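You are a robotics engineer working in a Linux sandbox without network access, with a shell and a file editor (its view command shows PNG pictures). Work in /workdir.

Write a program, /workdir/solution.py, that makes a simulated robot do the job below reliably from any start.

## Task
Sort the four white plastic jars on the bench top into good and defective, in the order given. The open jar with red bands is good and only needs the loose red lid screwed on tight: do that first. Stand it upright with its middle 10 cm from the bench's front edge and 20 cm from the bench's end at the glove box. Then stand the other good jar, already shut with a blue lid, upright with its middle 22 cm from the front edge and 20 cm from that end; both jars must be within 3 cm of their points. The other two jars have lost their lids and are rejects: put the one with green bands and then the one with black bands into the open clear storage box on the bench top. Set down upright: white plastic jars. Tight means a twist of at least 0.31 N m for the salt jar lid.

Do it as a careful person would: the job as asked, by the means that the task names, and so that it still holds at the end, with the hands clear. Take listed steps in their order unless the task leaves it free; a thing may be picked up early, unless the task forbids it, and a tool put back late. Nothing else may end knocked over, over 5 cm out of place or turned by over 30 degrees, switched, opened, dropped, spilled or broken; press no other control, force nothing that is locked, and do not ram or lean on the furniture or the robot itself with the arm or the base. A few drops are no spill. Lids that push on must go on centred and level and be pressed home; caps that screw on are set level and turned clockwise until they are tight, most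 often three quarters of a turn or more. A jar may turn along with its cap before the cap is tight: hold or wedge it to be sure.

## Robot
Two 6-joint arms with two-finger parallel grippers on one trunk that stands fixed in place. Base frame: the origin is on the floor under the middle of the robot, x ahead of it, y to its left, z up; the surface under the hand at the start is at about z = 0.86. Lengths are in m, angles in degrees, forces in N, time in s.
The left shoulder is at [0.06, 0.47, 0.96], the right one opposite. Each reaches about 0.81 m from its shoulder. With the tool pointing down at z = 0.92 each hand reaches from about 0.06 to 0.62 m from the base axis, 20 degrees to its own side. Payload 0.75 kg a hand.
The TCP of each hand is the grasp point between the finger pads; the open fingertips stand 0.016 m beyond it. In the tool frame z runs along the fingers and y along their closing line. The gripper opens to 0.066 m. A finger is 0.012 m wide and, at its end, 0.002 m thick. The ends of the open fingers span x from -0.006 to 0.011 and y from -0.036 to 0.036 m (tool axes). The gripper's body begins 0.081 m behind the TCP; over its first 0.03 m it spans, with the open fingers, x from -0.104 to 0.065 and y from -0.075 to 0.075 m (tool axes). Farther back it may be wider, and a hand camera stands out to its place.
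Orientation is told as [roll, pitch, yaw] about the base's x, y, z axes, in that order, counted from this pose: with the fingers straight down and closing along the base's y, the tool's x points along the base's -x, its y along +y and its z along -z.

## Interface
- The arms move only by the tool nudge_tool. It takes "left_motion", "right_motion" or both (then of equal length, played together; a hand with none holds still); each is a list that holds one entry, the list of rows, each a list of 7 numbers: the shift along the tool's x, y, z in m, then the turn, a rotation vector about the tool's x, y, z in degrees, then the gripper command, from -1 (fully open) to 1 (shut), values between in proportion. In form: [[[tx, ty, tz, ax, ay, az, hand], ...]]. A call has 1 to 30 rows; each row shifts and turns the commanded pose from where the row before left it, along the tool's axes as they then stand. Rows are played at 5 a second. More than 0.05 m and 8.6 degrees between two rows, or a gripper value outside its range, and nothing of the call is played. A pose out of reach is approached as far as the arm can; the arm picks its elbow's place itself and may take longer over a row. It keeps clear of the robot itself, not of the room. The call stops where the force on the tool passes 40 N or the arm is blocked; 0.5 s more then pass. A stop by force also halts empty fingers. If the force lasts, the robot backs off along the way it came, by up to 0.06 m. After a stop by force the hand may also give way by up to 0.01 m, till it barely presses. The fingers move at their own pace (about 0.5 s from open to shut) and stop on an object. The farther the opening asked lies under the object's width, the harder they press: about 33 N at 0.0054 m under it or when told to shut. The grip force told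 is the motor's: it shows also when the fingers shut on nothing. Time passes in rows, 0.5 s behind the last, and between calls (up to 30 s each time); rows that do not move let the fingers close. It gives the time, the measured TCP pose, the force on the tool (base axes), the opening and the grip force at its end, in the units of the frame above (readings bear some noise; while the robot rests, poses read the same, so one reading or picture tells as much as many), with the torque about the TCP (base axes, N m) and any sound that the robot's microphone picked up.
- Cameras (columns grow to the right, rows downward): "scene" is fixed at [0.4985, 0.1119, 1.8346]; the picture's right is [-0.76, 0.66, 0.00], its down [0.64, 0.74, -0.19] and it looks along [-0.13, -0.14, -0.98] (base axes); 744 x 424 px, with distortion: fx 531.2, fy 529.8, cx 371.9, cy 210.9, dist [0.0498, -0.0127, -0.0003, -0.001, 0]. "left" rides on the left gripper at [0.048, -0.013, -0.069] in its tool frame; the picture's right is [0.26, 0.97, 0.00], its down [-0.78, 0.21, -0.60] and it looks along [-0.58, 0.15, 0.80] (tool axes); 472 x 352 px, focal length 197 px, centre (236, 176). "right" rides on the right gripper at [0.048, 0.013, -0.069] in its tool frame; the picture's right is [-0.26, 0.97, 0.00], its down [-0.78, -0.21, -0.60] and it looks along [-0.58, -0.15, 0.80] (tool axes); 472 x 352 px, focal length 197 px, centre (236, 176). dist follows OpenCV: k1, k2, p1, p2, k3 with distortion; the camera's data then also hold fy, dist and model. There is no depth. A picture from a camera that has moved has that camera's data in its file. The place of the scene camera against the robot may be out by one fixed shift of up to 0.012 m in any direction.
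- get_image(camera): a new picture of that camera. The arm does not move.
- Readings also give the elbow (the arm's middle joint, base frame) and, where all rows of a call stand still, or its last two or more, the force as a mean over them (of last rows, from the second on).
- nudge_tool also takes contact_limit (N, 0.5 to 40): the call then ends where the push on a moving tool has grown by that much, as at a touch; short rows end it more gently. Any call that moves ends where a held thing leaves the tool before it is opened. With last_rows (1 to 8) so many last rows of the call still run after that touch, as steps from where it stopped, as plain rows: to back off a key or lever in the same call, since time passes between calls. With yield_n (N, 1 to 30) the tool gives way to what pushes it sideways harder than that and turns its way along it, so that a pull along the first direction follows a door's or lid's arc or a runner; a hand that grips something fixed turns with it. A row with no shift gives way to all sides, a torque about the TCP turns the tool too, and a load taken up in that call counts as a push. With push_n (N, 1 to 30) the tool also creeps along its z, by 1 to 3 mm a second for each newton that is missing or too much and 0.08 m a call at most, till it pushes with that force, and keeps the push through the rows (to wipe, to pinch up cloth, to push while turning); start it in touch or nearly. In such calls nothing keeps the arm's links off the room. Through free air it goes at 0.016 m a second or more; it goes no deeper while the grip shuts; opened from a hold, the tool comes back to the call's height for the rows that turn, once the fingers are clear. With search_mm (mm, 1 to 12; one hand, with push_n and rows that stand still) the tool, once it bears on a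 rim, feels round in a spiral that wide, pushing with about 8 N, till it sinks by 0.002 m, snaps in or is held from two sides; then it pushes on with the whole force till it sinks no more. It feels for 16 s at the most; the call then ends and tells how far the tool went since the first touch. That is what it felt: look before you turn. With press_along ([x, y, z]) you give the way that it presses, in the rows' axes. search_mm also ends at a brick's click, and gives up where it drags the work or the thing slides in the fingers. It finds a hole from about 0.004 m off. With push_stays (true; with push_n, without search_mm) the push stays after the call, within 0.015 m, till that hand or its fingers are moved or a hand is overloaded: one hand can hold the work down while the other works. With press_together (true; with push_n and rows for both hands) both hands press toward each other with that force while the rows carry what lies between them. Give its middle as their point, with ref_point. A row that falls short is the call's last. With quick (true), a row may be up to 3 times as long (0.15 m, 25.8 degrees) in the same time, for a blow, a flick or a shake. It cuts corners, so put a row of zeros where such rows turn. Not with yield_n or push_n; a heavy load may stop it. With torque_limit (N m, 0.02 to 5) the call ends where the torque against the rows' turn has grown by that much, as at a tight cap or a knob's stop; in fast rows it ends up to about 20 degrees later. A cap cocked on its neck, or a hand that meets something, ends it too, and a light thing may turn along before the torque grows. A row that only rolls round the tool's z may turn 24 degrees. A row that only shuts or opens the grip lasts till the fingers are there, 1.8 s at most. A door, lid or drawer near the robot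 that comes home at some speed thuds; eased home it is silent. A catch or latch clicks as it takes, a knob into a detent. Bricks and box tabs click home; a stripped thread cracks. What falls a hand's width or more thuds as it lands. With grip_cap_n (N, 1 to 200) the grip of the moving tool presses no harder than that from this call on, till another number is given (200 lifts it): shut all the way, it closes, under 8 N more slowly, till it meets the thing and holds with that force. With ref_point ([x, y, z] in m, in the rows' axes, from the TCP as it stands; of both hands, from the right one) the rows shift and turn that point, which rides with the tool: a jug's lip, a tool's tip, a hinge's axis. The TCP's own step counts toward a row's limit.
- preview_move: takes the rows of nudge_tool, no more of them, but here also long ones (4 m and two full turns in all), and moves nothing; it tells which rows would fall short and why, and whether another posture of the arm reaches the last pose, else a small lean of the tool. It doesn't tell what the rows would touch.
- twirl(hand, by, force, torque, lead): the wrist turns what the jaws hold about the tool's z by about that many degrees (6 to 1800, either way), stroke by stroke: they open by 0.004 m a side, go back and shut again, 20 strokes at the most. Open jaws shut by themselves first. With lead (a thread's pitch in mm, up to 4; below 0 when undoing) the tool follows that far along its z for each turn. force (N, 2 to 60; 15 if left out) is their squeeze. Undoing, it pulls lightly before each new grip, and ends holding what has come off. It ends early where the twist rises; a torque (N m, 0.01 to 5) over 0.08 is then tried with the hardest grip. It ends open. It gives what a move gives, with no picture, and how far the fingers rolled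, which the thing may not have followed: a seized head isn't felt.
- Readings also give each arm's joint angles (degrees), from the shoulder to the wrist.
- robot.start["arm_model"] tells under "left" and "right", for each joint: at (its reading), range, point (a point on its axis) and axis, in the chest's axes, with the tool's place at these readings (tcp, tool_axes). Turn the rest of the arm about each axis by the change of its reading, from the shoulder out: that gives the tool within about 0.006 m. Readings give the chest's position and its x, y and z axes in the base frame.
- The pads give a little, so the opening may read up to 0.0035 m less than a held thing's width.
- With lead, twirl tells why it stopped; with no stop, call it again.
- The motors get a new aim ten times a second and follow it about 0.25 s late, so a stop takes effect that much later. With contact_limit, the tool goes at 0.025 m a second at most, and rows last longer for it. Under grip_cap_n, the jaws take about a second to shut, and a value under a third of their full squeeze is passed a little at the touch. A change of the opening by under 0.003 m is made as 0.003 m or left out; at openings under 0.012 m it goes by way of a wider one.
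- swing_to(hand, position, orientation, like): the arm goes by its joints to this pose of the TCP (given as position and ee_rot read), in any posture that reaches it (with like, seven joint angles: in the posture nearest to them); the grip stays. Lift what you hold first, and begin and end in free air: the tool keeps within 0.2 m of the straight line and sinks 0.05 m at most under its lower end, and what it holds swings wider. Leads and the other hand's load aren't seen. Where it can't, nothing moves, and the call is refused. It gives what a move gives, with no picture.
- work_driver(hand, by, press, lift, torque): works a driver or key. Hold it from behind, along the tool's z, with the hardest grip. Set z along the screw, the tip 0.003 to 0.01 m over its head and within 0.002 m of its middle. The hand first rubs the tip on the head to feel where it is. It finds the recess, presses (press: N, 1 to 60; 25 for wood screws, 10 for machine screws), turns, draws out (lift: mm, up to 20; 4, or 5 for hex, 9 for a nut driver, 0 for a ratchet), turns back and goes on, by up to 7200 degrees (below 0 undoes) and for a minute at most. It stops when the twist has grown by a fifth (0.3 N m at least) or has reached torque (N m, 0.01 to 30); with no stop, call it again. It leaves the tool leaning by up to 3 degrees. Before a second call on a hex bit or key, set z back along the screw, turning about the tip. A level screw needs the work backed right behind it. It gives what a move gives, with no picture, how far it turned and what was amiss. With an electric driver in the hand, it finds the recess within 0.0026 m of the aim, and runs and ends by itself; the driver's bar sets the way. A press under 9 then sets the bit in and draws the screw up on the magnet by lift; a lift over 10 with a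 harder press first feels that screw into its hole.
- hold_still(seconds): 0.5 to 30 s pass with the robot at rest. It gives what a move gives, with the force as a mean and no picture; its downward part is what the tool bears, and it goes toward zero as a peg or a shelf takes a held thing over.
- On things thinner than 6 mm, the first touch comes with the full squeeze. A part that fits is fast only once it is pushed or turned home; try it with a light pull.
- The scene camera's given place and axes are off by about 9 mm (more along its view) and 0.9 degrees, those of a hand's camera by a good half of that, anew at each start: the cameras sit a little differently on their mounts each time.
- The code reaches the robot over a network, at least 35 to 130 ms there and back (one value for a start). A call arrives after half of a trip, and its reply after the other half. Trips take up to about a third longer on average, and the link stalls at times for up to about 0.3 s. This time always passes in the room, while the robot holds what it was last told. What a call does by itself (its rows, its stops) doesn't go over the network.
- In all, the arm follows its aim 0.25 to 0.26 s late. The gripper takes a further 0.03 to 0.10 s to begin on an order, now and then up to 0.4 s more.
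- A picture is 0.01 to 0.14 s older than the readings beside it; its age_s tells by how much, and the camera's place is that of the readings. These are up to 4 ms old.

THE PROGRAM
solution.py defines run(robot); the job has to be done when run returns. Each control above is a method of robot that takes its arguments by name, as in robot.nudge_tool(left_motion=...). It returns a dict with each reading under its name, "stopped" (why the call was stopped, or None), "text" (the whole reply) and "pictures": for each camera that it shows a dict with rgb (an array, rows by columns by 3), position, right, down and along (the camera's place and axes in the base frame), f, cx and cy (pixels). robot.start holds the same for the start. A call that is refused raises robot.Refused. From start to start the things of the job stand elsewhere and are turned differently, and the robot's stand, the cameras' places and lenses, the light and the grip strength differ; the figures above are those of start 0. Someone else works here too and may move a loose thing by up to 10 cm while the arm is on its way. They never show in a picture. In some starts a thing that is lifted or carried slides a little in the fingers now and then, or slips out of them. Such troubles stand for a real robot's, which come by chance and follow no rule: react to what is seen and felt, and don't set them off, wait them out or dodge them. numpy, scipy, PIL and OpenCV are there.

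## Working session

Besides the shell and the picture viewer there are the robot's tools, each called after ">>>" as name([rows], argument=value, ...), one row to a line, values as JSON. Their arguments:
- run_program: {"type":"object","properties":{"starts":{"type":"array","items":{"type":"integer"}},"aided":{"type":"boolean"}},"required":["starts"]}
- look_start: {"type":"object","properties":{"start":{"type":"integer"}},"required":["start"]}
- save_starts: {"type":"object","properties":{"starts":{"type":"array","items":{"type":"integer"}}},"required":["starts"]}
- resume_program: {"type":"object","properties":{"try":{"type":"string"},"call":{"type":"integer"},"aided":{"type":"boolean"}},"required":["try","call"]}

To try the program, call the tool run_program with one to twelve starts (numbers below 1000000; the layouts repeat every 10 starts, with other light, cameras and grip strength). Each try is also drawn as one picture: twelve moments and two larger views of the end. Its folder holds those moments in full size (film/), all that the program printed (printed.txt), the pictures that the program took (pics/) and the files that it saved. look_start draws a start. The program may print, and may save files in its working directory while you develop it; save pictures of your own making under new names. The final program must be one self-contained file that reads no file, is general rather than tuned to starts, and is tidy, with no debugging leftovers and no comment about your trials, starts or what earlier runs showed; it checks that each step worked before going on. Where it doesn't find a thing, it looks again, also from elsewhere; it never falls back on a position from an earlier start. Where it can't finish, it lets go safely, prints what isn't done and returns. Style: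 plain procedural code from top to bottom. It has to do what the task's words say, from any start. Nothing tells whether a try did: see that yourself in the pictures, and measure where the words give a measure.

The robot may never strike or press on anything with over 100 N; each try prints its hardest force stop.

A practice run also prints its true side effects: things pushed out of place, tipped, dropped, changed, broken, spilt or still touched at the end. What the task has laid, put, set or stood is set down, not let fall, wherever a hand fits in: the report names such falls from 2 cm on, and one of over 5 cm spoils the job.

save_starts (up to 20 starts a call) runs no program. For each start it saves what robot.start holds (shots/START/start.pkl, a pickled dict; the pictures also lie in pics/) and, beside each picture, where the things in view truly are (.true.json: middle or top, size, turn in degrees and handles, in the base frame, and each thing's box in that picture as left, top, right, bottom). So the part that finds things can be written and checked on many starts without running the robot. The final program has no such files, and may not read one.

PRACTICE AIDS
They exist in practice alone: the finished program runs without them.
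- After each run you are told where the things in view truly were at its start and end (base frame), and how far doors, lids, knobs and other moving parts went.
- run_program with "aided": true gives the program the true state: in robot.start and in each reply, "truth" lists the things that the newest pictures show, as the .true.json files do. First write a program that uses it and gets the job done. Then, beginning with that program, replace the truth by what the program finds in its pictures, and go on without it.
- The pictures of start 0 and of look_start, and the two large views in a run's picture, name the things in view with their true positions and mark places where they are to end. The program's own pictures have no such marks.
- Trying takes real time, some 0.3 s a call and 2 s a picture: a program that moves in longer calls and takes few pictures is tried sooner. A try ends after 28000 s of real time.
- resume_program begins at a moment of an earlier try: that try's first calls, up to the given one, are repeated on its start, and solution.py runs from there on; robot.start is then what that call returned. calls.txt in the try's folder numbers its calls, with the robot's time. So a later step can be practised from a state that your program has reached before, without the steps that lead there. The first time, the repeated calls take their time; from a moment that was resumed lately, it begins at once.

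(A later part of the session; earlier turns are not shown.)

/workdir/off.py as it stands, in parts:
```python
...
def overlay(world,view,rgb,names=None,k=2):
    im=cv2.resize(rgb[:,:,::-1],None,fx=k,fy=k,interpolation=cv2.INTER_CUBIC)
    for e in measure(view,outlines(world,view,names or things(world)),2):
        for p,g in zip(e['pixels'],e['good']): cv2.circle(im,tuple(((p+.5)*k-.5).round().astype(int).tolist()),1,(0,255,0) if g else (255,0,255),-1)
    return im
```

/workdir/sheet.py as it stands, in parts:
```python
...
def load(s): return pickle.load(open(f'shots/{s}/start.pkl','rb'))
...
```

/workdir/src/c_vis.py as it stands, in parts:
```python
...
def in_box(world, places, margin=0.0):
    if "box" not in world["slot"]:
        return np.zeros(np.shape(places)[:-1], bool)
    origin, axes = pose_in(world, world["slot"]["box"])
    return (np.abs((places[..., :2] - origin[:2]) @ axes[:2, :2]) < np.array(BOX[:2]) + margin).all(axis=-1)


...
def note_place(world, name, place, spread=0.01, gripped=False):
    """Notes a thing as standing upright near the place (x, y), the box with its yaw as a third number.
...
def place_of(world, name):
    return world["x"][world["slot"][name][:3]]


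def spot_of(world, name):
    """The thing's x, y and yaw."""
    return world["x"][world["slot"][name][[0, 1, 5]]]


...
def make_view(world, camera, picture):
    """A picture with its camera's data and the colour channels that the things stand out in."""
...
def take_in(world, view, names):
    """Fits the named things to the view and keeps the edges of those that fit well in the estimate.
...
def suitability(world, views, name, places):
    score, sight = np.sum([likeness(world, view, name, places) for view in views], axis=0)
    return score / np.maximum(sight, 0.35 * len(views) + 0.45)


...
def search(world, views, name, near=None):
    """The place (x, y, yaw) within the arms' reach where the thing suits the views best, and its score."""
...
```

```bash
cd /workdir && cat mont.py off.py && ls runs | tail -12 && grep -n "held" runs/014_start101/dbg.txt | grep -v "  v0" | cut -c1-220 && grep -n "   held" runs/014_start104/dbg.txt | cut -c1-220; ls runs/014_start10[134]/f*.pkl
```

```text
import sys,cv2,numpy as np,glob
# mont.py RUN start:k start:k ...
run=sys.argv[1]; items=[a.split(':') for a in sys.argv[2:]]
ims=[cv2.imread(f'runs/{run}_start{s}/v{int(k):03d}.jpg') for s,k in items]
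n=3 if len(ims)>4 else 2 if len(ims)>1 else 1; W,H=(531,396) if n==3 else (708,528)
ims=[cv2.resize(i[::-1,::-1],(W,H),interpolation=cv2.INTER_AREA) for i in ims]
for i,k in zip(ims,sys.argv[2:]): cv2.putText(i,k,(5,20),0,.7,(0,255,255),2)
ims+=[ims[0]*0]*(-len(ims)%n)
cv2.imwrite('tmp/a.png',np.vstack([np.hstack(ims[i:i+n]) for i in range(0,len(ims),n)]))
import pickle,json,sys,time,types,glob
src=''.join(open(f).read() for f in sorted(glob.glob('src/[a-y]_*.py')))
exec(compile(src,'lib','exec'))
np.set_printoptions(precision=1,suppress=True,linewidth=200,floatmode='fixed',sign=' ')
NAMES={'salt jar':'salt','salt jar lid':'lid','alumina jar':'blue','zirconia jar':'green','carbon black jar':'black','top storage box':'box'}
CORNER={0:(.28,.45),1:(.23,.55),2:(.28,.45),3:(.28,.5),4:(.23,.45),5:(.23,.45),6:(.38,.45),7:(.23,.55),8:(.23,.55),9:(.23,.55)}
def truth_of(L): return {NAMES[t['name']]:np.array(t['centre'][:2]+[t['yaw']*DEG]) for t in L if t['name'] in NAMES}
def layout(s): return truth_of(json.load(open(f'shots/{s%10}/pics/000_scene.true.json'))['things'])
def overlay(world,view,rgb,names=None,k=2):
    im=cv2.resize(rgb[:,:,::-1],None,fx=k,fy=k,interpolation=cv2.INTER_CUBIC)
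    for e in measure(view,outlines(world,view,names or things(world)),2):
        for p,g in zip(e['pixels'],e['good']): cv2.circle(im,tuple(((p+.5)*k-.5).round().astype(int).tolist()),1,(0,255,0) if g else (255,0,255),-1)
    return im
012_start107
012_start108
012_start109
013_start100
014_start100
014_start101
014_start102
014_start103
014_start104
014_start105
014_start106
014_start108
13:   held lid 1.00 [-3.4 -0.1 -6.0  0.2 -0.8 -0.0] open 49.6 mid [ 302.1    3.3  895.2] tilt 0.9 TRUE [ 293.0    0.0  895.0] yaw -90 tilt 0.0
18:   held lid 0.99 [-3.3 -0.1 -6.0  0.2 -0.6 -0.0] open 49.6 mid [ 326.9   94.3  990.6] tilt 0.2 TRUE [ 317.0   91.0  990.0] yaw -90 tilt 1.0
81:   held salt 0.95 [-5.5 -0.2 -5.4  0.5 -0.3 -0.0] open 49.6 mid [ 326.5   96.7  928.5] tilt 0.5 TRUE [ 317.0   93.0  927.0] yaw -176 tilt 0.0
86:   held salt 0.96 [-5.4 -0.0 -5.4  0.1 -0.2 -0.0] open 49.6 mid [ 339.1  346.0  928.2] tilt 0.6 TRUE [ 330.0  343.0  928.0] yaw -177 tilt 1.0
90:   held salt 0.97 [-5.4  0.0 -5.5 -0.0 -0.1 -0.0] open 49.6 mid [ 338.5  347.2  919.7] tilt 0.1 TRUE [ 329.0  344.0  919.0] yaw -176 tilt 0.0
107:   held blue 0.91 [-1.2 -0.2 -6.1 -0.2 -0.5  0.0] open 49.2 mid [ 523.7   76.7  925.2] tilt 0.4 TRUE [ 515.0   73.0  926.0] yaw -114 tilt 0.0
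112:   held blue 0.87 [-1.5 -0.4 -6.2  0.1 -0.8  0.0] open 49.2 mid [ 459.6  348.7  928.8] tilt 0.4 TRUE [ 451.0  345.0  929.0] yaw -114 tilt 1.0
116:   held blue 0.88 [-1.5 -0.4 -6.2  0.1 -0.8  0.0] open 49.2 mid [ 459.8  346.9  921.1] tilt 0.2 TRUE [ 451.0  343.0  922.0] yaw -114 tilt 1.0
133:   held green 1.00 [ 1.3  0.1 -6.5 -0.1 -0.1 -0.0] open 44.4 mid [522.4 -60.7 926.1] tilt 0.2 TRUE [514.0 -63.0 926.0] yaw -71 tilt 0.0
138:   held green 0.95 [ 1.7  0.0 -8.3 -1.3 -3.5 -0.0] open 43.2 mid [ 386.9 -330.9 1028.4] tilt 3.7 TRUE [ 376.0 -332.0 1028.0] yaw -107 tilt 1.0
142:   held green 0.95 [ -3.0   0.7  -2.3  -2.1 -14.5  -0.0] open 43.2 mid [ 387.2 -328.9  930.8] tilt 11.2 TRUE [ 373.0 -331.0  924.0] yaw -107 tilt 3.0
159:   held black 1.00 [-2.8  0.0 -4.6  0.0 -0.4 -0.0] open 44.8 mid [368.4 -79.3 926.8] tilt 0.8 TRUE [357.0 -81.0 927.0] yaw -105 tilt 0.0
164:   held black 0.63 [-3.3  0.2 -5.8 -0.3 -8.3 -0.0] open 44.4 mid [ 327.9 -229.6 1029.3] tilt 8.0 TRUE [ 313.0 -227.0 1029.0] yaw -105 tilt 1.0
168:   held black 0.54 [-3.3  0.2 -5.8 -0.3 -8.3 -0.0] open 44.4 mid [ 323.4 -225.6  923.0] tilt 0.2 TRUE [ 309.0 -223.0  924.0] yaw -105 tilt 8.0
36:   held lid 1.00 [-1.5  0.0 -6.4  0.1  0.1 -0.0] open 49.0 mid [297.1 -53.4 887.9] tilt 0.4 TRUE [291.0 -49.0 888.0] yaw -90 tilt 0.0
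43:   held lid 1.00 [-1.2  0.1 -6.4 -0.2  0.9 -0.0] open 49.0 mid [ 354.6   47.9  991.1] tilt 0.9 TRUE [ 348.0   52.0  991.0] yaw -70 tilt 0.0
53:   held lid 0.97 [-1.1  0.1 -6.4 -0.0  3.7 -0.0] open 49.0 mid [ 355.0   44.5  960.8] tilt 1.1 TRUE [ 348.0   49.0  961.0] yaw -70 tilt 1.0
60:   held lid 1.00 [-1.3  0.1 -6.2  0.3  3.9 -0.0] open 49.0 mid [394.4 -34.6 933.7] tilt 0.5 TRUE [388.0 -30.0 934.0] yaw -40 tilt 1.0
64:   held lid 1.00 [-1.5  0.2 -6.3 -0.1  3.0 -0.0] open 49.0 mid [394.2 -35.1 882.3] tilt 0.8 TRUE [388.0 -31.0 882.0] yaw -40 tilt 1.0
83:   held lid 1.00 [-5.0  0.1 -3.7 -1.1 -1.8 -0.0] open 48.6 mid [393.4 -35.3 889.3] tilt 2.1 TRUE [387.0 -32.0 889.0] yaw -40 tilt 0.0
90:   held lid 1.00 [-5.0  0.1 -3.5 -1.1 -1.3 -0.0] open 48.6 mid [292.7 -58.3 894.1] tilt 0.3 TRUE [287.0 -54.0 894.0] yaw -40 tilt 2.0
96:   held lid 1.00 [-5.0  0.0 -3.3 -0.9 -0.7 -0.0] open 48.6 mid [293.1 -56.9 880.2] tilt 0.4 TRUE [287.0 -53.0 880.0] yaw -40 tilt 2.0
116:   held lid 1.00 [-1.6  0.1 -6.5  0.3  0.4 -0.0] open 49.0 mid [291.9 -57.7 889.9] tilt 0.4 TRUE [285.0 -54.0 890.0] yaw -40 tilt 0.0
123:   held lid 1.00 [-1.3  0.1 -6.6  0.2  0.9 -0.0] open 49.0 mid [ 356.3   45.4  992.6] tilt 0.1 TRUE [ 349.0   50.0  993.0] yaw -40 tilt 1.0
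179:   held salt 0.99 [-3.1 -0.2 -4.6  0.2 -0.7 -0.0] open 49.3 mid [ 359.4   48.7  930.7] tilt 0.7 TRUE [ 353.0   53.0  930.0] yaw -2 tilt 0.0
184:   held salt 0.94 [-3.2 -0.3 -4.6  0.3 -0.9 -0.0] open 49.3 mid [ 334.8  243.4  936.4] tilt 0.6 TRUE [ 329.0  247.0  936.0] yaw -2 tilt 0.0
188:   held salt 0.94 [-3.1 -0.2 -4.6  0.3 -0.8 -0.0] open 49.3 mid [ 333.8  243.4  919.4] tilt 0.4 TRUE [ 328.0  247.0  919.0] yaw -3 tilt 1.0
205:   held blue 0.85 [ 3.6 -0.2 -6.0  0.1  0.2  0.0] open 49.3 mid [ 517.2   25.8  926.6] tilt 0.5 TRUE [ 511.0   30.0  927.0] yaw -11 tilt 0.0
210:   held blue 0.86 [ 2.9 -0.3 -6.4  0.1 -0.1  0.0] open 49.3 mid [ 452.9  242.5  928.6] tilt 1.0 TRUE [ 446.0  248.0  929.0] yaw 79 tilt 1.0
214:   held blue 0.86 [ 2.7 -0.3 -6.3  0.1 -0.2 -0.0] open 49.3 mid [ 453.7  243.4  921.5] tilt 0.9 TRUE [ 447.0  249.0  922.0] yaw 79 tilt 1.0
239:   held green 1.00 [-0.3 -0.4 -6.2 -0.3  0.7 -0.0] open 43.8 mid [ 568.0 -171.9  930.4] tilt 0.6 TRUE [ 563.0 -166.0  931.0] yaw -75 tilt 0.0
244:   held green 0.42 [-0.3 -0.4 -6.2 -0.3  0.7 -0.0] open 42.6 mid [ 379.0 -397.3 1037.3] tilt 0.3 TRUE [ 376.0 -392.0 1033.0] yaw -75 tilt 2.0
248:   held green 0.68 [  1.7  -0.7 -14.7   0.8  -5.1  -0.0] open 42.6 mid [ 381.3 -392.4  915.6] tilt 5.8 TRUE [ 373.0 -391.0  916.0] yaw -75 tilt 2.0
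267:   held black 0.98 [ -4.2   0.2  -4.8  -3.7 -14.0  -0.0] open 45.8 mid [ 363.7 -153.4  930.2] tilt 14.2 TRUE [ 350.0 -148.0  930.0] yaw -90 tilt 0.0
272:   held black 0.56 [ -4.2   0.2  -4.7  -3.7 -14.0  -0.0] open 43.8 mid [ 313.5 -331.5 1030.8] tilt 0.2 TRUE [ 299.0 -325.0 1029.0] yaw -90 tilt 14.0
276:   held black 0.79 [-3.0 -0.1 -7.3 -2.9 -5.3 -0.0] open 43.8 mid [ 307.5 -332.0  923.4] tilt 8.9 TRUE [ 298.0 -326.0  924.0] yaw -90 tilt 14.0
runs/014_start101/f008.pkl
runs/014_start101/f056.pkl
runs/014_start101/f058.pkl
runs/014_start101/f060.pkl
runs/014_start103/f031.pkl
runs/014_start103/f034.pkl
runs/014_start103/f037.pkl
runs/014_start103/f040.pkl
runs/014_start103/f043.pkl
runs/014_start103/f046.pkl
runs/014_start103/f134.pkl
runs/014_start103/f136.pkl
runs/014_start103/f138.pkl
runs/014_start103/f147.pkl
runs/014_start104/f094.pkl
runs/014_start104/f103.pkl
runs/014_start104/f105.pkl
runs/014_start104/f115.pkl
runs/014_start104/f119.pkl
```

```bash
cd /workdir && python3 mont.py 014 101:56 104:112 103:27 105:60
```

```text
(no output)
```

View /workdir/tmp/a.png

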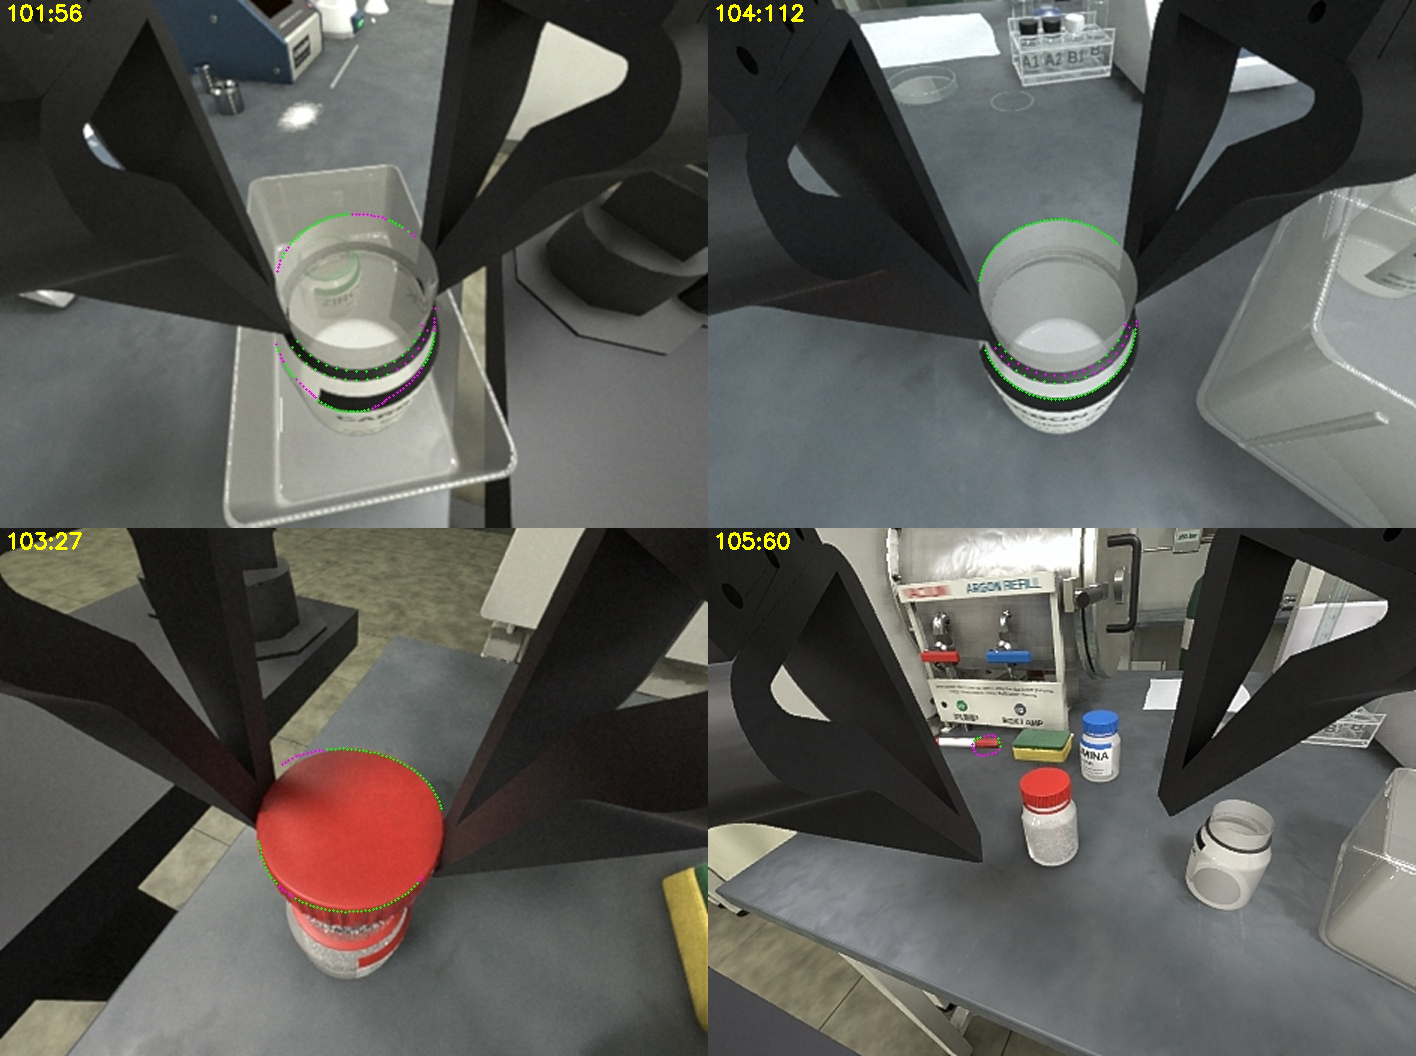

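```bash
cd /workdir && grep -H "   held" runs/014_start10[02358]/dbg.txt runs/014_start106/dbg.txt | cut -c15-200 | sed 's/.dbg.txt:   held//' | grep -v " lid 1.00"
```

```text
100 salt 0.93 [-1.5  0.3 -4.1  0.3 -0.6 -0.0] open 49.3 mid [ 411.0  102.9  926.7] tilt 0.5 TRUE [ 402.0  111.0  926.0] yaw 128 tilt 1.0
100 salt 0.91 [-1.4  0.3 -4.1  0.3 -0.6  0.0] open 49.3 mid [ 391.0  241.4  927.2] tilt 0.4 TRUE [ 381.0  249.0  926.0] yaw 128 tilt 1.0
100 salt 0.93 [-1.4  0.3 -4.1  0.3 -0.6 -0.0] open 49.3 mid [ 390.9  242.1  918.4] tilt 0.2 TRUE [ 380.0  250.0  917.0] yaw 128 tilt 1.0
100 blue 0.81 [-0.5  0.2 -7.0 -0.3 -0.5 -0.0] open 48.9 mid [ 590.6   72.2  930.9] tilt 0.7 TRUE [ 583.0   82.0  932.0] yaw -171 tilt 0.0
100 blue 0.86 [-0.4  0.2 -7.1 -0.4 -0.3 -0.0] open 48.9 mid [ 512.6  239.0  933.6] tilt 0.3 TRUE [ 503.0  249.0  935.0] yaw -121 tilt 0.0
100 blue 0.87 [-0.2  0.1 -7.1 -0.4 -0.2 -0.0] open 48.9 mid [ 512.4  240.9  919.2] tilt 0.1 TRUE [ 502.0  251.0  920.0] yaw -121 tilt 0.0
100 green 1.00 [ 2.8  0.2 -7.0  0.0  0.2  0.0] open 44.5 mid [604.4 -68.3 929.9] tilt 0.2 TRUE [597.0 -56.0 930.0] yaw -110 tilt 0.0
100 green 1.00 [ 2.8  0.2 -7.1  0.1  0.3  0.0] open 44.5 mid [ 409.0   40.9  935.4] tilt 0.8 TRUE [ 400.0   50.0  936.0] yaw -121 tilt 1.0
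100 green 1.00 [ 2.8  0.2 -7.1  0.1  0.3 -0.0] open 44.5 mid [ 409.3   40.9  919.0] tilt 0.2 TRUE [ 401.0   49.0  919.0] yaw -121 tilt 0.0
100 green 1.00 [ 1.7  0.1 -8.1  0.5 -0.1  0.0] open 44.2 mid [ 407.1   45.9  925.5] tilt 0.7 TRUE [ 399.0   55.0  926.0] yaw -120 tilt 1.0
100 green 0.68 [ 2.4 -0.3 -8.0 -2.1 -5.1 -0.0] open 44.2 mid [ 473.4 -361.1 1028.4] tilt 5.5 TRUE [ 466.0 -348.0 1027.0] yaw 170 tilt 0.0
100 green 0.75 [ -1.8   0.4  -2.8  -2.3 -12.9   0.0] open 44.2 mid [ 471.0 -357.0  931.3] tilt 7.6 TRUE [ 461.0 -345.0  925.0] yaw 170 tilt 6.0
100 black 1.00 [ 3.6 -0.1 -7.9  1.0  0.5 -0.0] open 44.1 mid [531.3 -74.5 928.6] tilt 1.3 TRUE [522.0 -65.0 929.0] yaw 38 tilt 2.0
100 black 0.95 [ 4.0 -0.0 -8.2  0.8 -0.2 -0.0] open 44.1 mid [ 484.7 -238.3 1026.9] tilt 0.6 TRUE [ 474.0 -229.0 1027.0] yaw 38 tilt 1.0
100 black 0.37 [ 3.9 -0.0 -8.2  0.8 -0.1 -0.0] open 44.1 mid [ 482.7 -237.3  925.5] tilt 0.1 TRUE [ 473.0 -228.0  925.0] yaw 38 tilt 1.0
102 salt 1.00 [ 2.7  0.0 -7.0  0.2  0.2 -0.0] open 44.4 mid [ 380.9   13.8  924.0] tilt 0.6 TRUE [ 380.0   16.0  924.0] yaw -90 tilt 0.0
102 salt 1.00 [ 2.7  0.0 -7.0  0.2  0.1 -0.0] open 44.4 mid [ 344.6   67.7  926.1] tilt 0.2 TRUE [ 343.0   69.0  926.0] yaw -90 tilt 0.0
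102 salt 1.00 [ 2.7  0.0 -7.0  0.2  0.1 -0.0] open 44.4 mid [ 344.7   68.0  920.8] tilt 0.2 TRUE [ 343.0   69.0  920.0] yaw -90 tilt 0.0
102 salt 0.96 [-3.9 -0.5 -4.1 -0.0 -1.0 -0.0] open 49.3 mid [ 346.4   56.2  931.0] tilt 0.9 TRUE [ 346.0   56.0  930.0] yaw -105 tilt 0.0
102 salt 0.88 [-4.0 -0.6 -4.0  0.1 -1.1 -0.0] open 49.3 mid [ 386.7  247.7  935.8] tilt 0.3 TRUE [ 385.0  247.0  935.0] yaw -106 tilt 1.0
102 salt 0.91 [-4.1 -0.6 -4.1  0.1 -1.1 -0.0] open 49.3 mid [ 385.3  247.6  917.7] tilt 0.6 TRUE [ 383.0  248.0  917.0] yaw -106 tilt 2.0
102 blue 0.83 [ 1.3 -0.2 -4.3 -0.1  0.2  0.0] open 48.7 mid [550.9 -26.3 931.7] tilt 0.3 TRUE [551.0 -23.0 931.0] yaw 55 tilt 0.0
102 blue 0.84 [ 0.9  0.3 -4.7 -1.0 -0.7  0.0] open 48.7 mid [ 446.2   46.4  939.4] tilt 1.6 TRUE [ 445.0   49.0  939.0] yaw 55 tilt 0.0
102 blue 0.85 [ 1.0  0.4 -4.7 -1.1 -0.4  0.0] open 48.7 mid [ 443.1   46.6  917.9] tilt 0.6 TRUE [ 442.0   49.0  918.0] yaw 55 tilt 2.0
102 blue 0.97 [-1.4  0.1 -6.2 -0.4 -0.1  0.0] open 49.6 mid [ 448.9   50.4  929.9] tilt 0.3 TRUE [ 448.0   52.0  930.0] yaw 55 tilt 0.0
102 blue 0.94 [-1.7  0.1 -6.3 -0.4 -0.3  0.0] open 49.6 mid [ 506.0  247.0  938.4] tilt 0.5 TRUE [ 504.0  248.0  939.0] yaw 55 tilt 1.0
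102 blue 0.96 [-1.6  0.1 -6.3 -0.4 -0.2  0.0] open 49.6 mid [ 505.6  246.7  920.4] tilt 0.4 TRUE [ 503.0  248.0  920.0] yaw 56 tilt 0.0
102 green 1.00 [-1.2 -0.1 -6.7  0.3  0.2  0.0] open 44.9 mid [ 538.0 -149.8  929.7] tilt 0.4 TRUE [ 539.0 -147.0  930.0] yaw -95 tilt 0.0
102 green 0.81 [-0.5 -0.1 -7.3 -1.1 -1.0 -0.0] open 44.9 mid [ 417.1 -357.7 1034.9] tilt 1.7 TRUE [ 417.0 -356.0 1034.0] yaw -95 tilt 1.0
102 green 0.76 [ -4.0   0.5  -2.0  -2.9 -11.4  -0.0] open 44.9 mid [ 421.6 -355.7  930.3] tilt 10.5 TRUE [ 418.0 -355.0  923.0] yaw -95 tilt 2.0
102 black 1.00 [-1.6 -0.2 -5.3  0.6 -0.7  0.0] open 45.8 mid [ 457.3 -123.0  932.0] tilt 1.0 TRUE [ 456.0 -121.0  932.0] yaw 4 tilt 1.0
102 black 0.74 [-1.3 -0.0 -5.6 -0.3 -1.4  0.0] open 45.8 mid [ 422.1 -448.7 1038.2] tilt 1.3 TRUE [ 419.0 -447.0 1037.0] yaw 4 tilt 0.0
102 black 0.79 [-1.2 -0.0 -5.9 -0.2 -1.4  0.0] open 45.5 mid [ 421.0 -446.3  923.2] tilt 0.4 TRUE [ 418.0 -444.0  922.0] yaw 4 tilt 2.0
103 lid 0.81 [ 1.6  1.3 -2.1 -0.1 15.4  0.0] open 49.6 mid [ 384.1  121.9  990.8] tilt 15.7 TRUE [ 385.0  126.0  988.0] yaw -90 tilt 0.0
103 lid 0.80 [-4.1 -0.6 -3.4  0.3  5.7  0.0] open 49.6 mid [ 388.2  114.6  953.1] tilt 9.3 TRUE [ 387.0  123.0  952.0] yaw -90 tilt 3.0
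103 lid 0.80 [-4.2 -1.0 -3.6  1.3  5.2  0.0] open 49.6 mid [ 388.4  114.7  952.9] tilt 9.8 TRUE [ 387.0  123.0  952.0] yaw -90 tilt 3.0
103 lid 0.81 [-4.1 -1.1 -3.6  2.0  5.2  0.0] open 49.6 mid [ 388.5  114.7  952.9] tilt 9.8 TRUE [ 387.0  123.0  952.0] yaw -90 tilt 3.0
103 lid 0.82 [-4.1 -1.3 -3.6  2.5  5.7  0.0] open 49.6 mid [ 388.6  114.7  953.0] tilt 9.5 TRUE [ 387.0  123.0  952.0] yaw -90 tilt 3.0
103 lid 0.82 [-4.1 -1.4 -3.6  2.8  5.7  0.0] open 49.6 mid [ 388.7  114.7  953.0] tilt 9.5 TRUE [ 387.0  123.0  952.0] yaw -90 tilt 3.0
103 lid 0.80 [-4.1 -1.4 -3.6  3.0  5.7 -0.0] open 49.6 mid [ 388.7  114.7  953.0] tilt 9.6 TRUE [ 387.0  123.0  952.0] yaw -90 tilt 3.0
103 salt 0.98 [-3.2 -0.0 -5.0 -0.1  0.2  0.0] open 49.1 mid [ 399.2  124.4  929.5] tilt 0.4 TRUE [ 400.0  130.0  929.0] yaw 108 tilt 0.0
103 salt 0.95 [-3.2 -0.1 -4.9  0.1  0.2  0.0] open 49.1 mid [ 385.4  290.6  933.3] tilt 0.8 TRUE [ 385.0  296.0  933.0] yaw 108 tilt 1.0
103 salt 0.98 [-3.2 -0.1 -4.9 -0.0  0.2  0.0] open 49.1 mid [ 382.5  289.8  918.4] tilt 0.1 TRUE [ 383.0  296.0  918.0] yaw 108 tilt 0.0
103 blue 0.96 [-0.8 -0.2 -8.1 -0.4  0.0 -0.0] open 49.1 mid [ 539.1   89.9  929.1] tilt 0.5 TRUE [ 540.0   96.0  929.0] yaw -33 tilt 0.0
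103 blue 0.96 [-1.0 -0.4 -8.1 -0.1 -0.0  0.0] open 49.1 mid [ 500.0  290.6  924.7] tilt 0.1 TRUE [ 501.0  297.0  924.0] yaw -33 tilt 0.0
103 blue 0.95 [-0.9 -0.5 -8.1 -0.0  0.1  0.0] open 49.1 mid [ 500.8  290.6  921.1] tilt 0.3 TRUE [ 502.0  297.0  921.0] yaw -33 tilt 0.0
103 green 0.85 [ 2.2  0.4 -6.3  0.4 -0.3 -0.0] open 44.2 mid [536.5 -57.3 930.5] tilt 0.8 TRUE [538.0 -50.0 931.0] yaw -177 tilt 1.0
103 green 0.51 [ 2.3  0.3 -6.3  0.4 -0.2 -0.0] open 44.2 mid [ 469.0 -295.1 1034.7] tilt 0.7 TRUE [ 471.0 -289.0 1035.0] yaw 164 tilt 1.0
103 green 0.39 [ 2.3  0.3 -6.3  0.4 -0.2 -0.0] open 44.2 mid [ 470.9 -294.9  924.2] tilt 0.3 TRUE [ 473.0 -288.0  924.0] yaw 164 tilt 0.0
103 black 1.00 [-2.0  0.3 -7.5 -0.5 -0.4  0.0] open 44.2 mid [382.9 -88.2 927.6] tilt 0.5 TRUE [383.0 -82.0 928.0] yaw -130 tilt 0.0
103 black 0.90 [-1.8  0.3 -7.9 -0.7 -1.8 -0.0] open 44.2 mid [ 347.8 -304.3 1030.6] tilt 1.6 TRUE [ 350.0 -299.0 1031.0] yaw -130 tilt 0.0
103 black 0.67 [-1.3 -0.0 -9.0 -1.2 -4.2 -0.0] open 44.2 mid [ 347.6 -303.6  923.4] tilt 2.5 TRUE [ 350.0 -301.0  924.0] yaw -130 tilt 2.0
105 lid 0.97 [-1.8  0.0 -4.1  0.1  5.1  0.0] open 49.0 mid [ 397.3   89.3  961.2] tilt 1.5 TRUE [ 397.0   93.0  961.0] yaw -91 tilt 0.0
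105 lid 0.97 [-1.8  0.0 -4.1  0.2  5.2  0.0] open 49.0 mid [ 397.2   89.4  961.3] tilt 1.4 TRUE [ 397.0   93.0  961.0] yaw -91 tilt 0.0
105 lid 0.98 [-1.7 -0.0 -4.2  0.2  5.1  0.0] open 49.0 mid [ 397.3   89.3  961.3] tilt 1.3 TRUE [ 397.0   93.0  961.0] yaw -91 tilt 0.0
105 lid 0.97 [-1.7 -0.0 -4.2  0.3  5.2  0.0] open 49.0 mid [ 397.2   89.3  961.5] tilt 1.4 TRUE [ 397.0   93.0  961.0] yaw -91 tilt 0.0
105 lid 0.98 [-1.7 -0.1 -4.2  0.2  5.2 -0.0] open 49.0 mid [ 397.3   89.3  961.5] tilt 1.4 TRUE [ 397.0   93.0  961.0] yaw -91 tilt 0.0
105 lid 0.97 [-1.8 -0.1 -4.1  0.3  5.4 -0.0] open 49.0 mid [ 397.1   89.3  961.6] tilt 1.6 TRUE [ 397.0   93.0  961.0] yaw -91 tilt 0.0
105 salt 0.93 [-2.2 -0.0 -4.6 -0.1 -0.3 -0.0] open 48.6 mid [ 398.0   80.9  930.1] tilt 0.3 TRUE [ 398.0   85.0  929.0] yaw 131 tilt 0.0
105 salt 0.91 [-2.2 -0.1 -4.6  0.1 -0.5 -0.0] open 48.6 mid [ 330.8  244.2  935.3] tilt 0.4 TRUE [ 331.0  248.0  935.0] yaw 131 tilt 0.0
105 salt 0.93 [-2.1 -0.1 -4.7  0.0 -0.4 -0.0] open 48.6 mid [ 329.8  243.0  922.4] tilt 0.3 TRUE [ 329.0  247.0  922.0] yaw 131 tilt 0.0
105 blue 0.83 [ 6.5 -0.0 -4.3  0.3  1.9 -0.0] open 49.3 mid [ 575.8   64.7  929.4] tilt 2.2 TRUE [ 576.0   70.0  930.0] yaw -126 tilt 0.0
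105 blue 0.78 [ 7.6  0.1 -4.9 -0.1  3.6 -0.0] open 49.3 mid [ 450.6  242.3  936.6] tilt 2.6 TRUE [ 450.0  246.0  937.0] yaw -67 tilt 2.0
105 blue 0.76 [ 7.8  0.3 -4.4 -0.6  2.3 -0.0] open 49.3 mid [ 450.2  244.9  920.1] tilt 1.4 TRUE [ 449.0  248.0  920.0] yaw -67 tilt 4.0
105 green 1.00 [ 1.5  0.3 -6.0  0.7  0.0 -0.0] open 44.2 mid [575.9 -75.7 931.4] tilt 1.1 TRUE [577.0 -70.0 931.0] yaw -152 tilt 1.0
105 green 0.78 [-2.8  0.9 -1.9 -0.8 -8.0 -0.0] open 44.2 mid [ 394.9 -277.5 1044.8] tilt 8.0 TRUE [ 396.0 -273.0 1039.0] yaw 168 tilt 1.0
105 green 0.34 [-2.8  0.9 -1.9 -0.8 -8.0 -0.0] open 43.2 mid [ 393.8 -277.8  925.5] tilt 0.4 TRUE [ 393.0 -273.0  919.0] yaw 172 tilt 8.0
105 black 0.99 [-1.8  0.1 -5.6 -0.0 -0.5  0.0] open 45.2 mid [400.9 -97.0 928.2] tilt 0.4 TRUE [399.0 -92.0 928.0] yaw 127 tilt 0.0
105 black 0.79 [-1.5  0.2 -5.9 -0.6 -0.8 -0.0] open 44.9 mid [ 373.3 -366.3 1032.3] tilt 0.6 TRUE [ 371.0 -361.0 1031.0] yaw 97 tilt 0.0
105 black 0.79 [-1.5  0.2 -6.1 -0.6 -0.8 -0.0] open 44.9 mid [ 373.8 -365.3  926.3] tilt 0.2 TRUE [ 371.0 -360.0  926.0] yaw 97 tilt 1.0
108 lid 0.98 [-4.0 -0.1 -6.9  0.7  0.6  0.0] open 49.1 mid [ 416.4  196.7  987.7] tilt 0.8 TRUE [ 421.0  194.0  987.0] yaw -90 tilt 0.0
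108 salt 1.00 [-4.0  0.2 -6.0 -0.5  0.1  0.0] open 49.6 mid [ 416.8  198.1  927.7] tilt 0.5 TRUE [ 421.0  195.0  927.0] yaw 73 tilt 0.0
108 salt 1.00 [-4.0  0.2 -6.0 -0.4 -0.0  0.0] open 49.6 mid [ 326.0  349.0  928.1] tilt 0.1 TRUE [ 331.0  347.0  928.0] yaw 73 tilt 1.0
108 salt 1.00 [-4.1  0.2 -6.0 -0.4 -0.0  0.0] open 49.6 mid [ 326.6  348.6  920.4] tilt 0.2 TRUE [ 332.0  346.0  920.0] yaw 73 tilt 1.0
108 blue 0.88 [ 6.0  0.2 -4.0  0.3  1.0  0.0] open 49.6 mid [ 588.1  179.6  925.1] tilt 1.2 TRUE [ 593.0  177.0  926.0] yaw 119 tilt 1.0
108 blue 0.87 [ 6.1  0.5 -4.2 -0.1  1.3 -0.0] open 49.6 mid [ 447.5  348.4  927.8] tilt 0.8 TRUE [ 452.0  346.0  928.0] yaw 168 tilt 1.0
108 blue 0.87 [ 6.1  0.6 -4.2 -0.2  1.3 -0.0] open 49.6 mid [ 448.0  348.0  920.7] tilt 0.4 TRUE [ 453.0  346.0  921.0] yaw 168 tilt 1.0
108 green 0.82 [ 2.7 -0.2 -6.6  0.1 -3.0 -0.0] open 42.5 mid [ 621.6   20.3  930.1] tilt 3.4 TRUE [ 627.0   18.0  931.0] yaw -156 tilt 2.0
108 green 0.94 [ 2.2 -0.2 -7.1  0.6 -1.6 -0.0] open 42.5 mid [ 304.6    9.8  931.0] tilt 1.6 TRUE [ 309.0    5.0  932.0] yaw -145 tilt 3.0
108 green 0.82 [ 2.5 -0.1 -7.1  0.4 -1.7 -0.0] open 42.5 mid [ 307.2    9.5  918.9] tilt 0.4 TRUE [ 312.0    5.0  920.0] yaw -146 tilt 2.0
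108 green 1.00 [-1.1  0.1 -6.4 -0.9 -0.7  0.0] open 44.4 mid [ 307.7    6.3  927.7] tilt 1.2 TRUE [ 312.0    4.0  927.0] yaw -145 tilt 1.0
108 green 0.85 [-0.7  0.2 -6.9 -1.7 -1.6  0.0] open 44.4 mid [ 369.1 -202.8 1027.8] tilt 1.1 TRUE [ 372.0 -205.0 1027.0] yaw -165 tilt 1.0
108 green 0.90 [-0.7  0.2 -7.0 -1.7 -1.3 -0.0] open 44.4 mid [ 366.2 -193.6  922.9] tilt 0.5 TRUE [ 369.0 -195.0  922.0] yaw -165 tilt 2.0
108 black 1.00 [ 1.9 -0.1 -7.9  0.2 -0.3  0.0] open 44.2 mid [ 439.4   13.0  927.4] tilt 0.4 TRUE [ 444.0   11.0  927.0] yaw -99 tilt 1.0
108 black 0.90 [ 1.6 -0.2 -6.8 -1.6 -4.4  0.0] open 44.2 mid [ 352.3 -282.3 1029.9] tilt 4.3 TRUE [ 352.0 -283.0 1027.0] yaw -139 tilt 1.0
108 black 0.50 [ 1.6 -0.2 -6.7 -1.5 -4.4  0.0] open 44.2 mid [ 348.3 -281.1  924.6] tilt 0.3 TRUE [ 348.0 -282.0  922.0] yaw -139 tilt 5.0
106 salt 0.90 [ 3.0 -0.1 -6.6 -0.4 -1.5 -0.0] open 44.7 mid [464.0 -35.2 929.6] tilt 1.4 TRUE [465.0 -28.0 931.0] yaw 161 tilt 0.0
106 salt 1.00 [ 2.2 -0.1 -6.3  0.4 -0.3 -0.0] open 44.7 mid [ 438.3  123.2  935.0] tilt 1.5 TRUE [ 438.0  129.0  936.0] yaw 160 tilt 1.0
106 salt 1.00 [ 2.2 -0.1 -6.4  0.4 -0.2 -0.0] open 44.7 mid [ 436.6  122.3  920.1] tilt 0.1 TRUE [ 437.0  128.0  920.0] yaw 160 tilt 0.0
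106 lid 0.96 [-1.7 -0.1 -6.6  0.1  1.4 -0.0] open 49.5 mid [ 437.3  122.2  961.3] tilt 0.8 TRUE [ 437.0  128.0  961.0] yaw -81 tilt 2.0
106 lid 0.97 [ 2.6 -0.0 -5.3  0.2 -0.6  0.0] open 49.5 mid [ 473.4   41.0  890.6] tilt 0.6 TRUE [ 474.0   47.0  891.0] yaw -61 tilt 0.0
106 lid 0.98 [ 2.8 -0.1 -5.4  0.2 -0.6  0.0] open 49.5 mid [ 477.9    0.9  896.1] tilt 0.1 TRUE [ 478.0    6.0  897.0] yaw -51 tilt 0.0
106 salt 0.92 [-1.2  0.1 -5.2  0.7 -0.4 -0.0] open 49.0 mid [ 432.8  123.6  926.6] tilt 0.5 TRUE [ 433.0  129.0  926.0] yaw 162 tilt 0.0
106 salt 0.91 [-1.2  0.1 -5.3  0.8 -0.5 -0.0] open 49.0 mid [ 475.1  243.2  923.6] tilt 0.3 TRUE [ 474.0  249.0  923.0] yaw 162 tilt 1.0
106 salt 0.93 [-1.2  0.1 -5.3  0.7 -0.4 -0.0] open 49.0 mid [ 475.5  243.3  917.1] tilt 0.3 TRUE [ 474.0  249.0  917.0] yaw 162 tilt 1.0
106 blue 0.81 [ 6.8 -0.7 -3.1 -0.3  0.5 -0.0] open 49.5 mid [656.4 -70.9 929.9] tilt 0.6 TRUE [656.0 -63.0 930.0] yaw 149 tilt 0.0
106 blue 0.79 [ 7.1 -0.5 -3.0 -0.4  0.6 -0.0] open 49.5 mid [ 458.3   39.9  935.7] tilt 0.2 TRUE [ 456.0   46.0  934.0] yaw 149 tilt 1.0
106 blue 0.79 [ 7.1 -0.6 -3.0 -0.3  0.6 -0.0] open 49.5 mid [ 456.5   42.7  920.5] tilt 0.3 TRUE [ 455.0   49.0  919.0] yaw 150 tilt 1.0
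106 blue 0.88 [-0.1 -0.2 -7.6  0.4 -0.8 -0.0] open 49.5 mid [ 455.8   43.3  933.7] tilt 1.0 TRUE [ 456.0   49.0  934.0] yaw 150 tilt 1.0
106 blue 0.90 [ 0.6  0.3 -7.6 -0.2  0.3 -0.0] open 49.5 mid [ 596.1  242.2  934.6] tilt 1.6 TRUE [ 595.0  249.0  934.0] yaw 160 tilt 1.0
106 blue 0.92 [ 0.7  0.4 -7.6 -0.4  0.4 -0.0] open 49.5 mid [ 594.9  242.5  919.8] tilt 0.2 TRUE [ 594.0  249.0  920.0] yaw 159 tilt 0.0
106 green 0.84 [ 2.6 -0.1 -6.4 -0.7  0.0  0.0] open 44.0 mid [ 681.6 -207.5  927.9] tilt 0.7 TRUE [ 683.0 -200.0  928.0] yaw -48 tilt 0.0
106 green 0.72 [ 3.0 -0.1 -6.8 -0.9 -0.7  0.0] open 44.0 mid [ 553.2 -362.9 1035.8] tilt 1.5 TRUE [ 555.0 -357.0 1036.0] yaw -8 tilt 1.0
106 green 0.68 [ 4.1 -0.2 -7.2 -0.6 -1.7 -0.0] open 44.0 mid [ 552.1 -363.6  922.3] tilt 1.0 TRUE [ 552.0 -359.0  923.0] yaw -8 tilt 1.0
```

```bash
cd /workdir && grep -n "held" runs/012_start105/dbg.txt | grep -v "  v[0-9]" | cut -c1-200 | head -40; cat runs/012_start105/printed.txt | head -20; grep -n "held" runs/012_start104/dbg.txt | grep -v "  v[0-9]" | cut -c1-200 | head -40
```

```text
11:   held lid 0.98 [ -2.6  -0.1 -17.3   0.3  -0.7  -0.0] open 49.6
17:   held lid 0.89 [ -2.5  -0.1 -17.3   0.1  -0.1  -0.0] open 49.6
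64:   held salt 0.69 [   4.1   -0.3 -100.8   -0.5   -4.0   -0.0] open 49.3
69:   held salt 0.73 [   4.5   -0.5 -100.9   -0.7   -4.2   -0.0] open 49.0
73:   held salt 0.71 [   4.5   -0.6 -100.9   -0.8   -4.2    0.0] open 49.0
89:   held salt 0.96 [ -3.4   0.0 -91.9  -0.0  -0.1   0.0] open 48.6
94:   held salt 0.95 [ -3.4   0.1 -91.9  -0.0  -0.1   0.0] open 48.6
98:   held salt 0.95 [ -3.4   0.0 -91.9  -0.0  -0.1   0.0] open 48.6
112:   held blue 0.75 [  3.6   0.1 -92.6   0.2   2.1  -0.0] open 49.3
117:   held blue 0.64 [  3.5   0.1 -92.6   0.2   2.1  -0.0] open 49.3
121:   held blue 0.65 [  3.5   0.1 -92.6   0.2   2.1  -0.0] open 49.3
138:   held blue 0.86 [ -2.8  -0.3 -92.1   0.2  -0.3   0.0] open 48.6
143:   held blue 0.91 [ -2.8  -0.4 -92.0   0.0  -0.3   0.0] open 48.6
147:   held blue 0.88 [ -2.8  -0.4 -92.0  -0.1  -0.2   0.0] open 48.6
174:   held green 1.00 [   3.0    0.5 -115.5    0.4   -0.0   -0.0] open 44.2
176:STOP nudge_tool 256.7s stopped in row 1 (right hand): the held thing left the tool; the commanded pose is now the measured one r [616.9 -27.6 974.0] q6 1 F [-20.3 -17.0  -7.2] T [ 28.0 -21.0   0.0
177:!! put_down Trouble('the right hand was stopped: stopped in row 1 (right hand): the held thing left the tool; the commanded pose is now the measured one') 256.7s stopped in row 1 (right hand): the
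204:   held green 1.00 [  3.1   0.4 -88.0   0.1  -0.2   0.0] open 47.9
209:   held green 0.33 [  3.1   0.4 -88.0   0.1  -0.2   0.0] open 42.8
214:   held green 0.47 [  3.1   0.4 -88.0   0.1  -0.2   0.0] open 42.8
223:   held green 0.34 [  3.1   0.4 -88.0   0.1  -0.2   0.0] open 43.2
229:   held green 0.95 [  4.0   0.2 -99.5   0.1  -1.1   0.0] open 42.5
234:   held green 1.00 [  4.0   0.2 -99.5   0.1  -1.1   0.0] open 42.5
254:   held green 0.87 [ -3.0   0.0 -92.6  -0.1  -0.5   0.0] open 44.2
260:   held green 0.80 [ -1.9  -0.0 -92.8   0.0  -1.1   0.0] open 44.2
268:   held green 0.69 [ -1.5  -0.3 -93.2  -0.3  -1.3   0.0] open 44.2
282:   held black 0.95 [ -2.9  -0.1 -92.8  -0.1  -0.2   0.0] open 43.2
287:   held black 0.87 [ -1.4  -0.4 -93.1  -0.3  -1.1  -0.0] open 43.2
291:   held black 0.82 [ -1.4  -0.4 -93.2  -0.4  -1.2  -0.0] open 43.2
Trouble: the jar with red bands is off its point.
Trouble: the jar with the blue lid is off its point.
Trouble: the jar with green bands has been moved.
Trouble: the right hand was stopped: stopped in row 1 (right hand): the held thing left the tool; the commanded pose is now the measured one.
Trouble: the jar with green bands does not go all the way down.
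Done.
11:   held lid 0.99 [ -4.2  -0.0 -18.8   0.1  -0.3  -0.0] open 49.6
16:   held lid 0.94 [ -4.3   0.0 -18.6  -0.7   0.9  -0.0] open 49.6
67:   held salt 0.95 [ -3.5  -0.3 -91.9  -0.0  -0.3  -0.0] open 49.3
72:   held salt 0.89 [ -3.5  -0.2 -92.1  -0.2  -0.1  -0.0] open 49.3
76:   held salt 0.90 [ -3.5  -0.2 -92.0  -0.1  -0.1  -0.0] open 49.3
90:   held blue 0.93 [  0.4   0.0 -95.2   0.3  -0.9   0.0] open 49.3
95:   held blue 0.88 [  0.3   0.2 -95.0   0.5  -1.1   0.0] open 49.3
99:   held blue 0.91 [  0.4   0.2 -95.0   0.5  -1.1   0.0] open 49.3
131:   held green 1.00 [  0.8  -0.9 -93.7  -0.6   0.6  -0.0] open 44.8
136:   held green 0.85 [  3.5  -2.2 -94.5  -1.4  -0.6   0.0] open 44.8
140:   held green 0.31 [  3.5  -2.2 -94.5  -1.4  -0.6   0.0] open 44.8
154:   held black 0.92 [ -1.4  -0.0 -92.5   0.1  -0.4  -0.0] open 44.5
159:   held black 0.43 [ -1.4  -0.0 -92.5   0.1  -0.4  -0.0] open 44.5
164:   held black 0.34 [ -1.4   0.0 -92.5   0.1  -0.4  -0.0] open 44.5
```

```bash
cd /workdir && cat > t10.py <<'EOF'
exec(open('off.py').read())
ims=[]
for f in sorted(glob.glob('runs/014_*/f*.pkl')):
    snap,cam,what=pickle.load(open(f,'rb'))
    if what not in ('black','green','salt','blue','lid'): continue
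    w=pickle.loads(snap); p=w['pic']; held=w['held']
    v=make_view(w,cam,p)
    old=spot_of(w,what); inb=bool(in_box(w,place_of(w,what)))
    if not inb: continue
    pl,sc=search(w,[v],what,old); st=suitability(w,[v],what,old[None])[0]
    note_place(w,what,pl,0.003); sh=take_in(w,v,[what])
    print(f[9:],cam,what,'old %.2f new %.2f'%(st,sc),(pl-old)[:2]*1e3,{k:round(float(x),2) for k,x in sh.items()},(place_of(w,what)[:2]-pl[:2])*1e3)
    ims.append(cv2.resize(overlay(w,v,p['rgb'],[what])[::-1,::-1][100:560,160:780],(465,345)))
ims=ims[:12]; ims+=[ims[0]*0]*(-len(ims)%4)
cv2.imwrite('tmp/a.png',np.vstack([np.hstack(ims[i:i+4]) for i in range(0,len(ims),4)]))
EOF
python3 t10.py
```

```text
start100/f064.pkl right green old 0.20 new 0.69 [-14.2   7.8] {'green': 0.95} [-2.9 -0.8]
start100/f079.pkl right black old 0.72 new 0.77 [ 1.5  1.6] {'black': 0.41} [ 0.0  0.0]
start101/f060.pkl right black old 0.31 new 0.93 [-4.0 11.1] {'black': 0.72} [ 3.4  0.3]
start103/f138.pkl right green old 0.54 new 0.78 [ 8.7 -2.8] {'green': 0.41} [ 0.0  0.0]
start104/f119.pkl right black old 0.39 new 0.90 [-8.2  4.4] {'black': 0.49} [ 0.0  0.0]
start106/f156.pkl right green old 0.30 new 0.67 [-0.1  5.5] {'green': 0.36} [ 0.0  0.0]
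```

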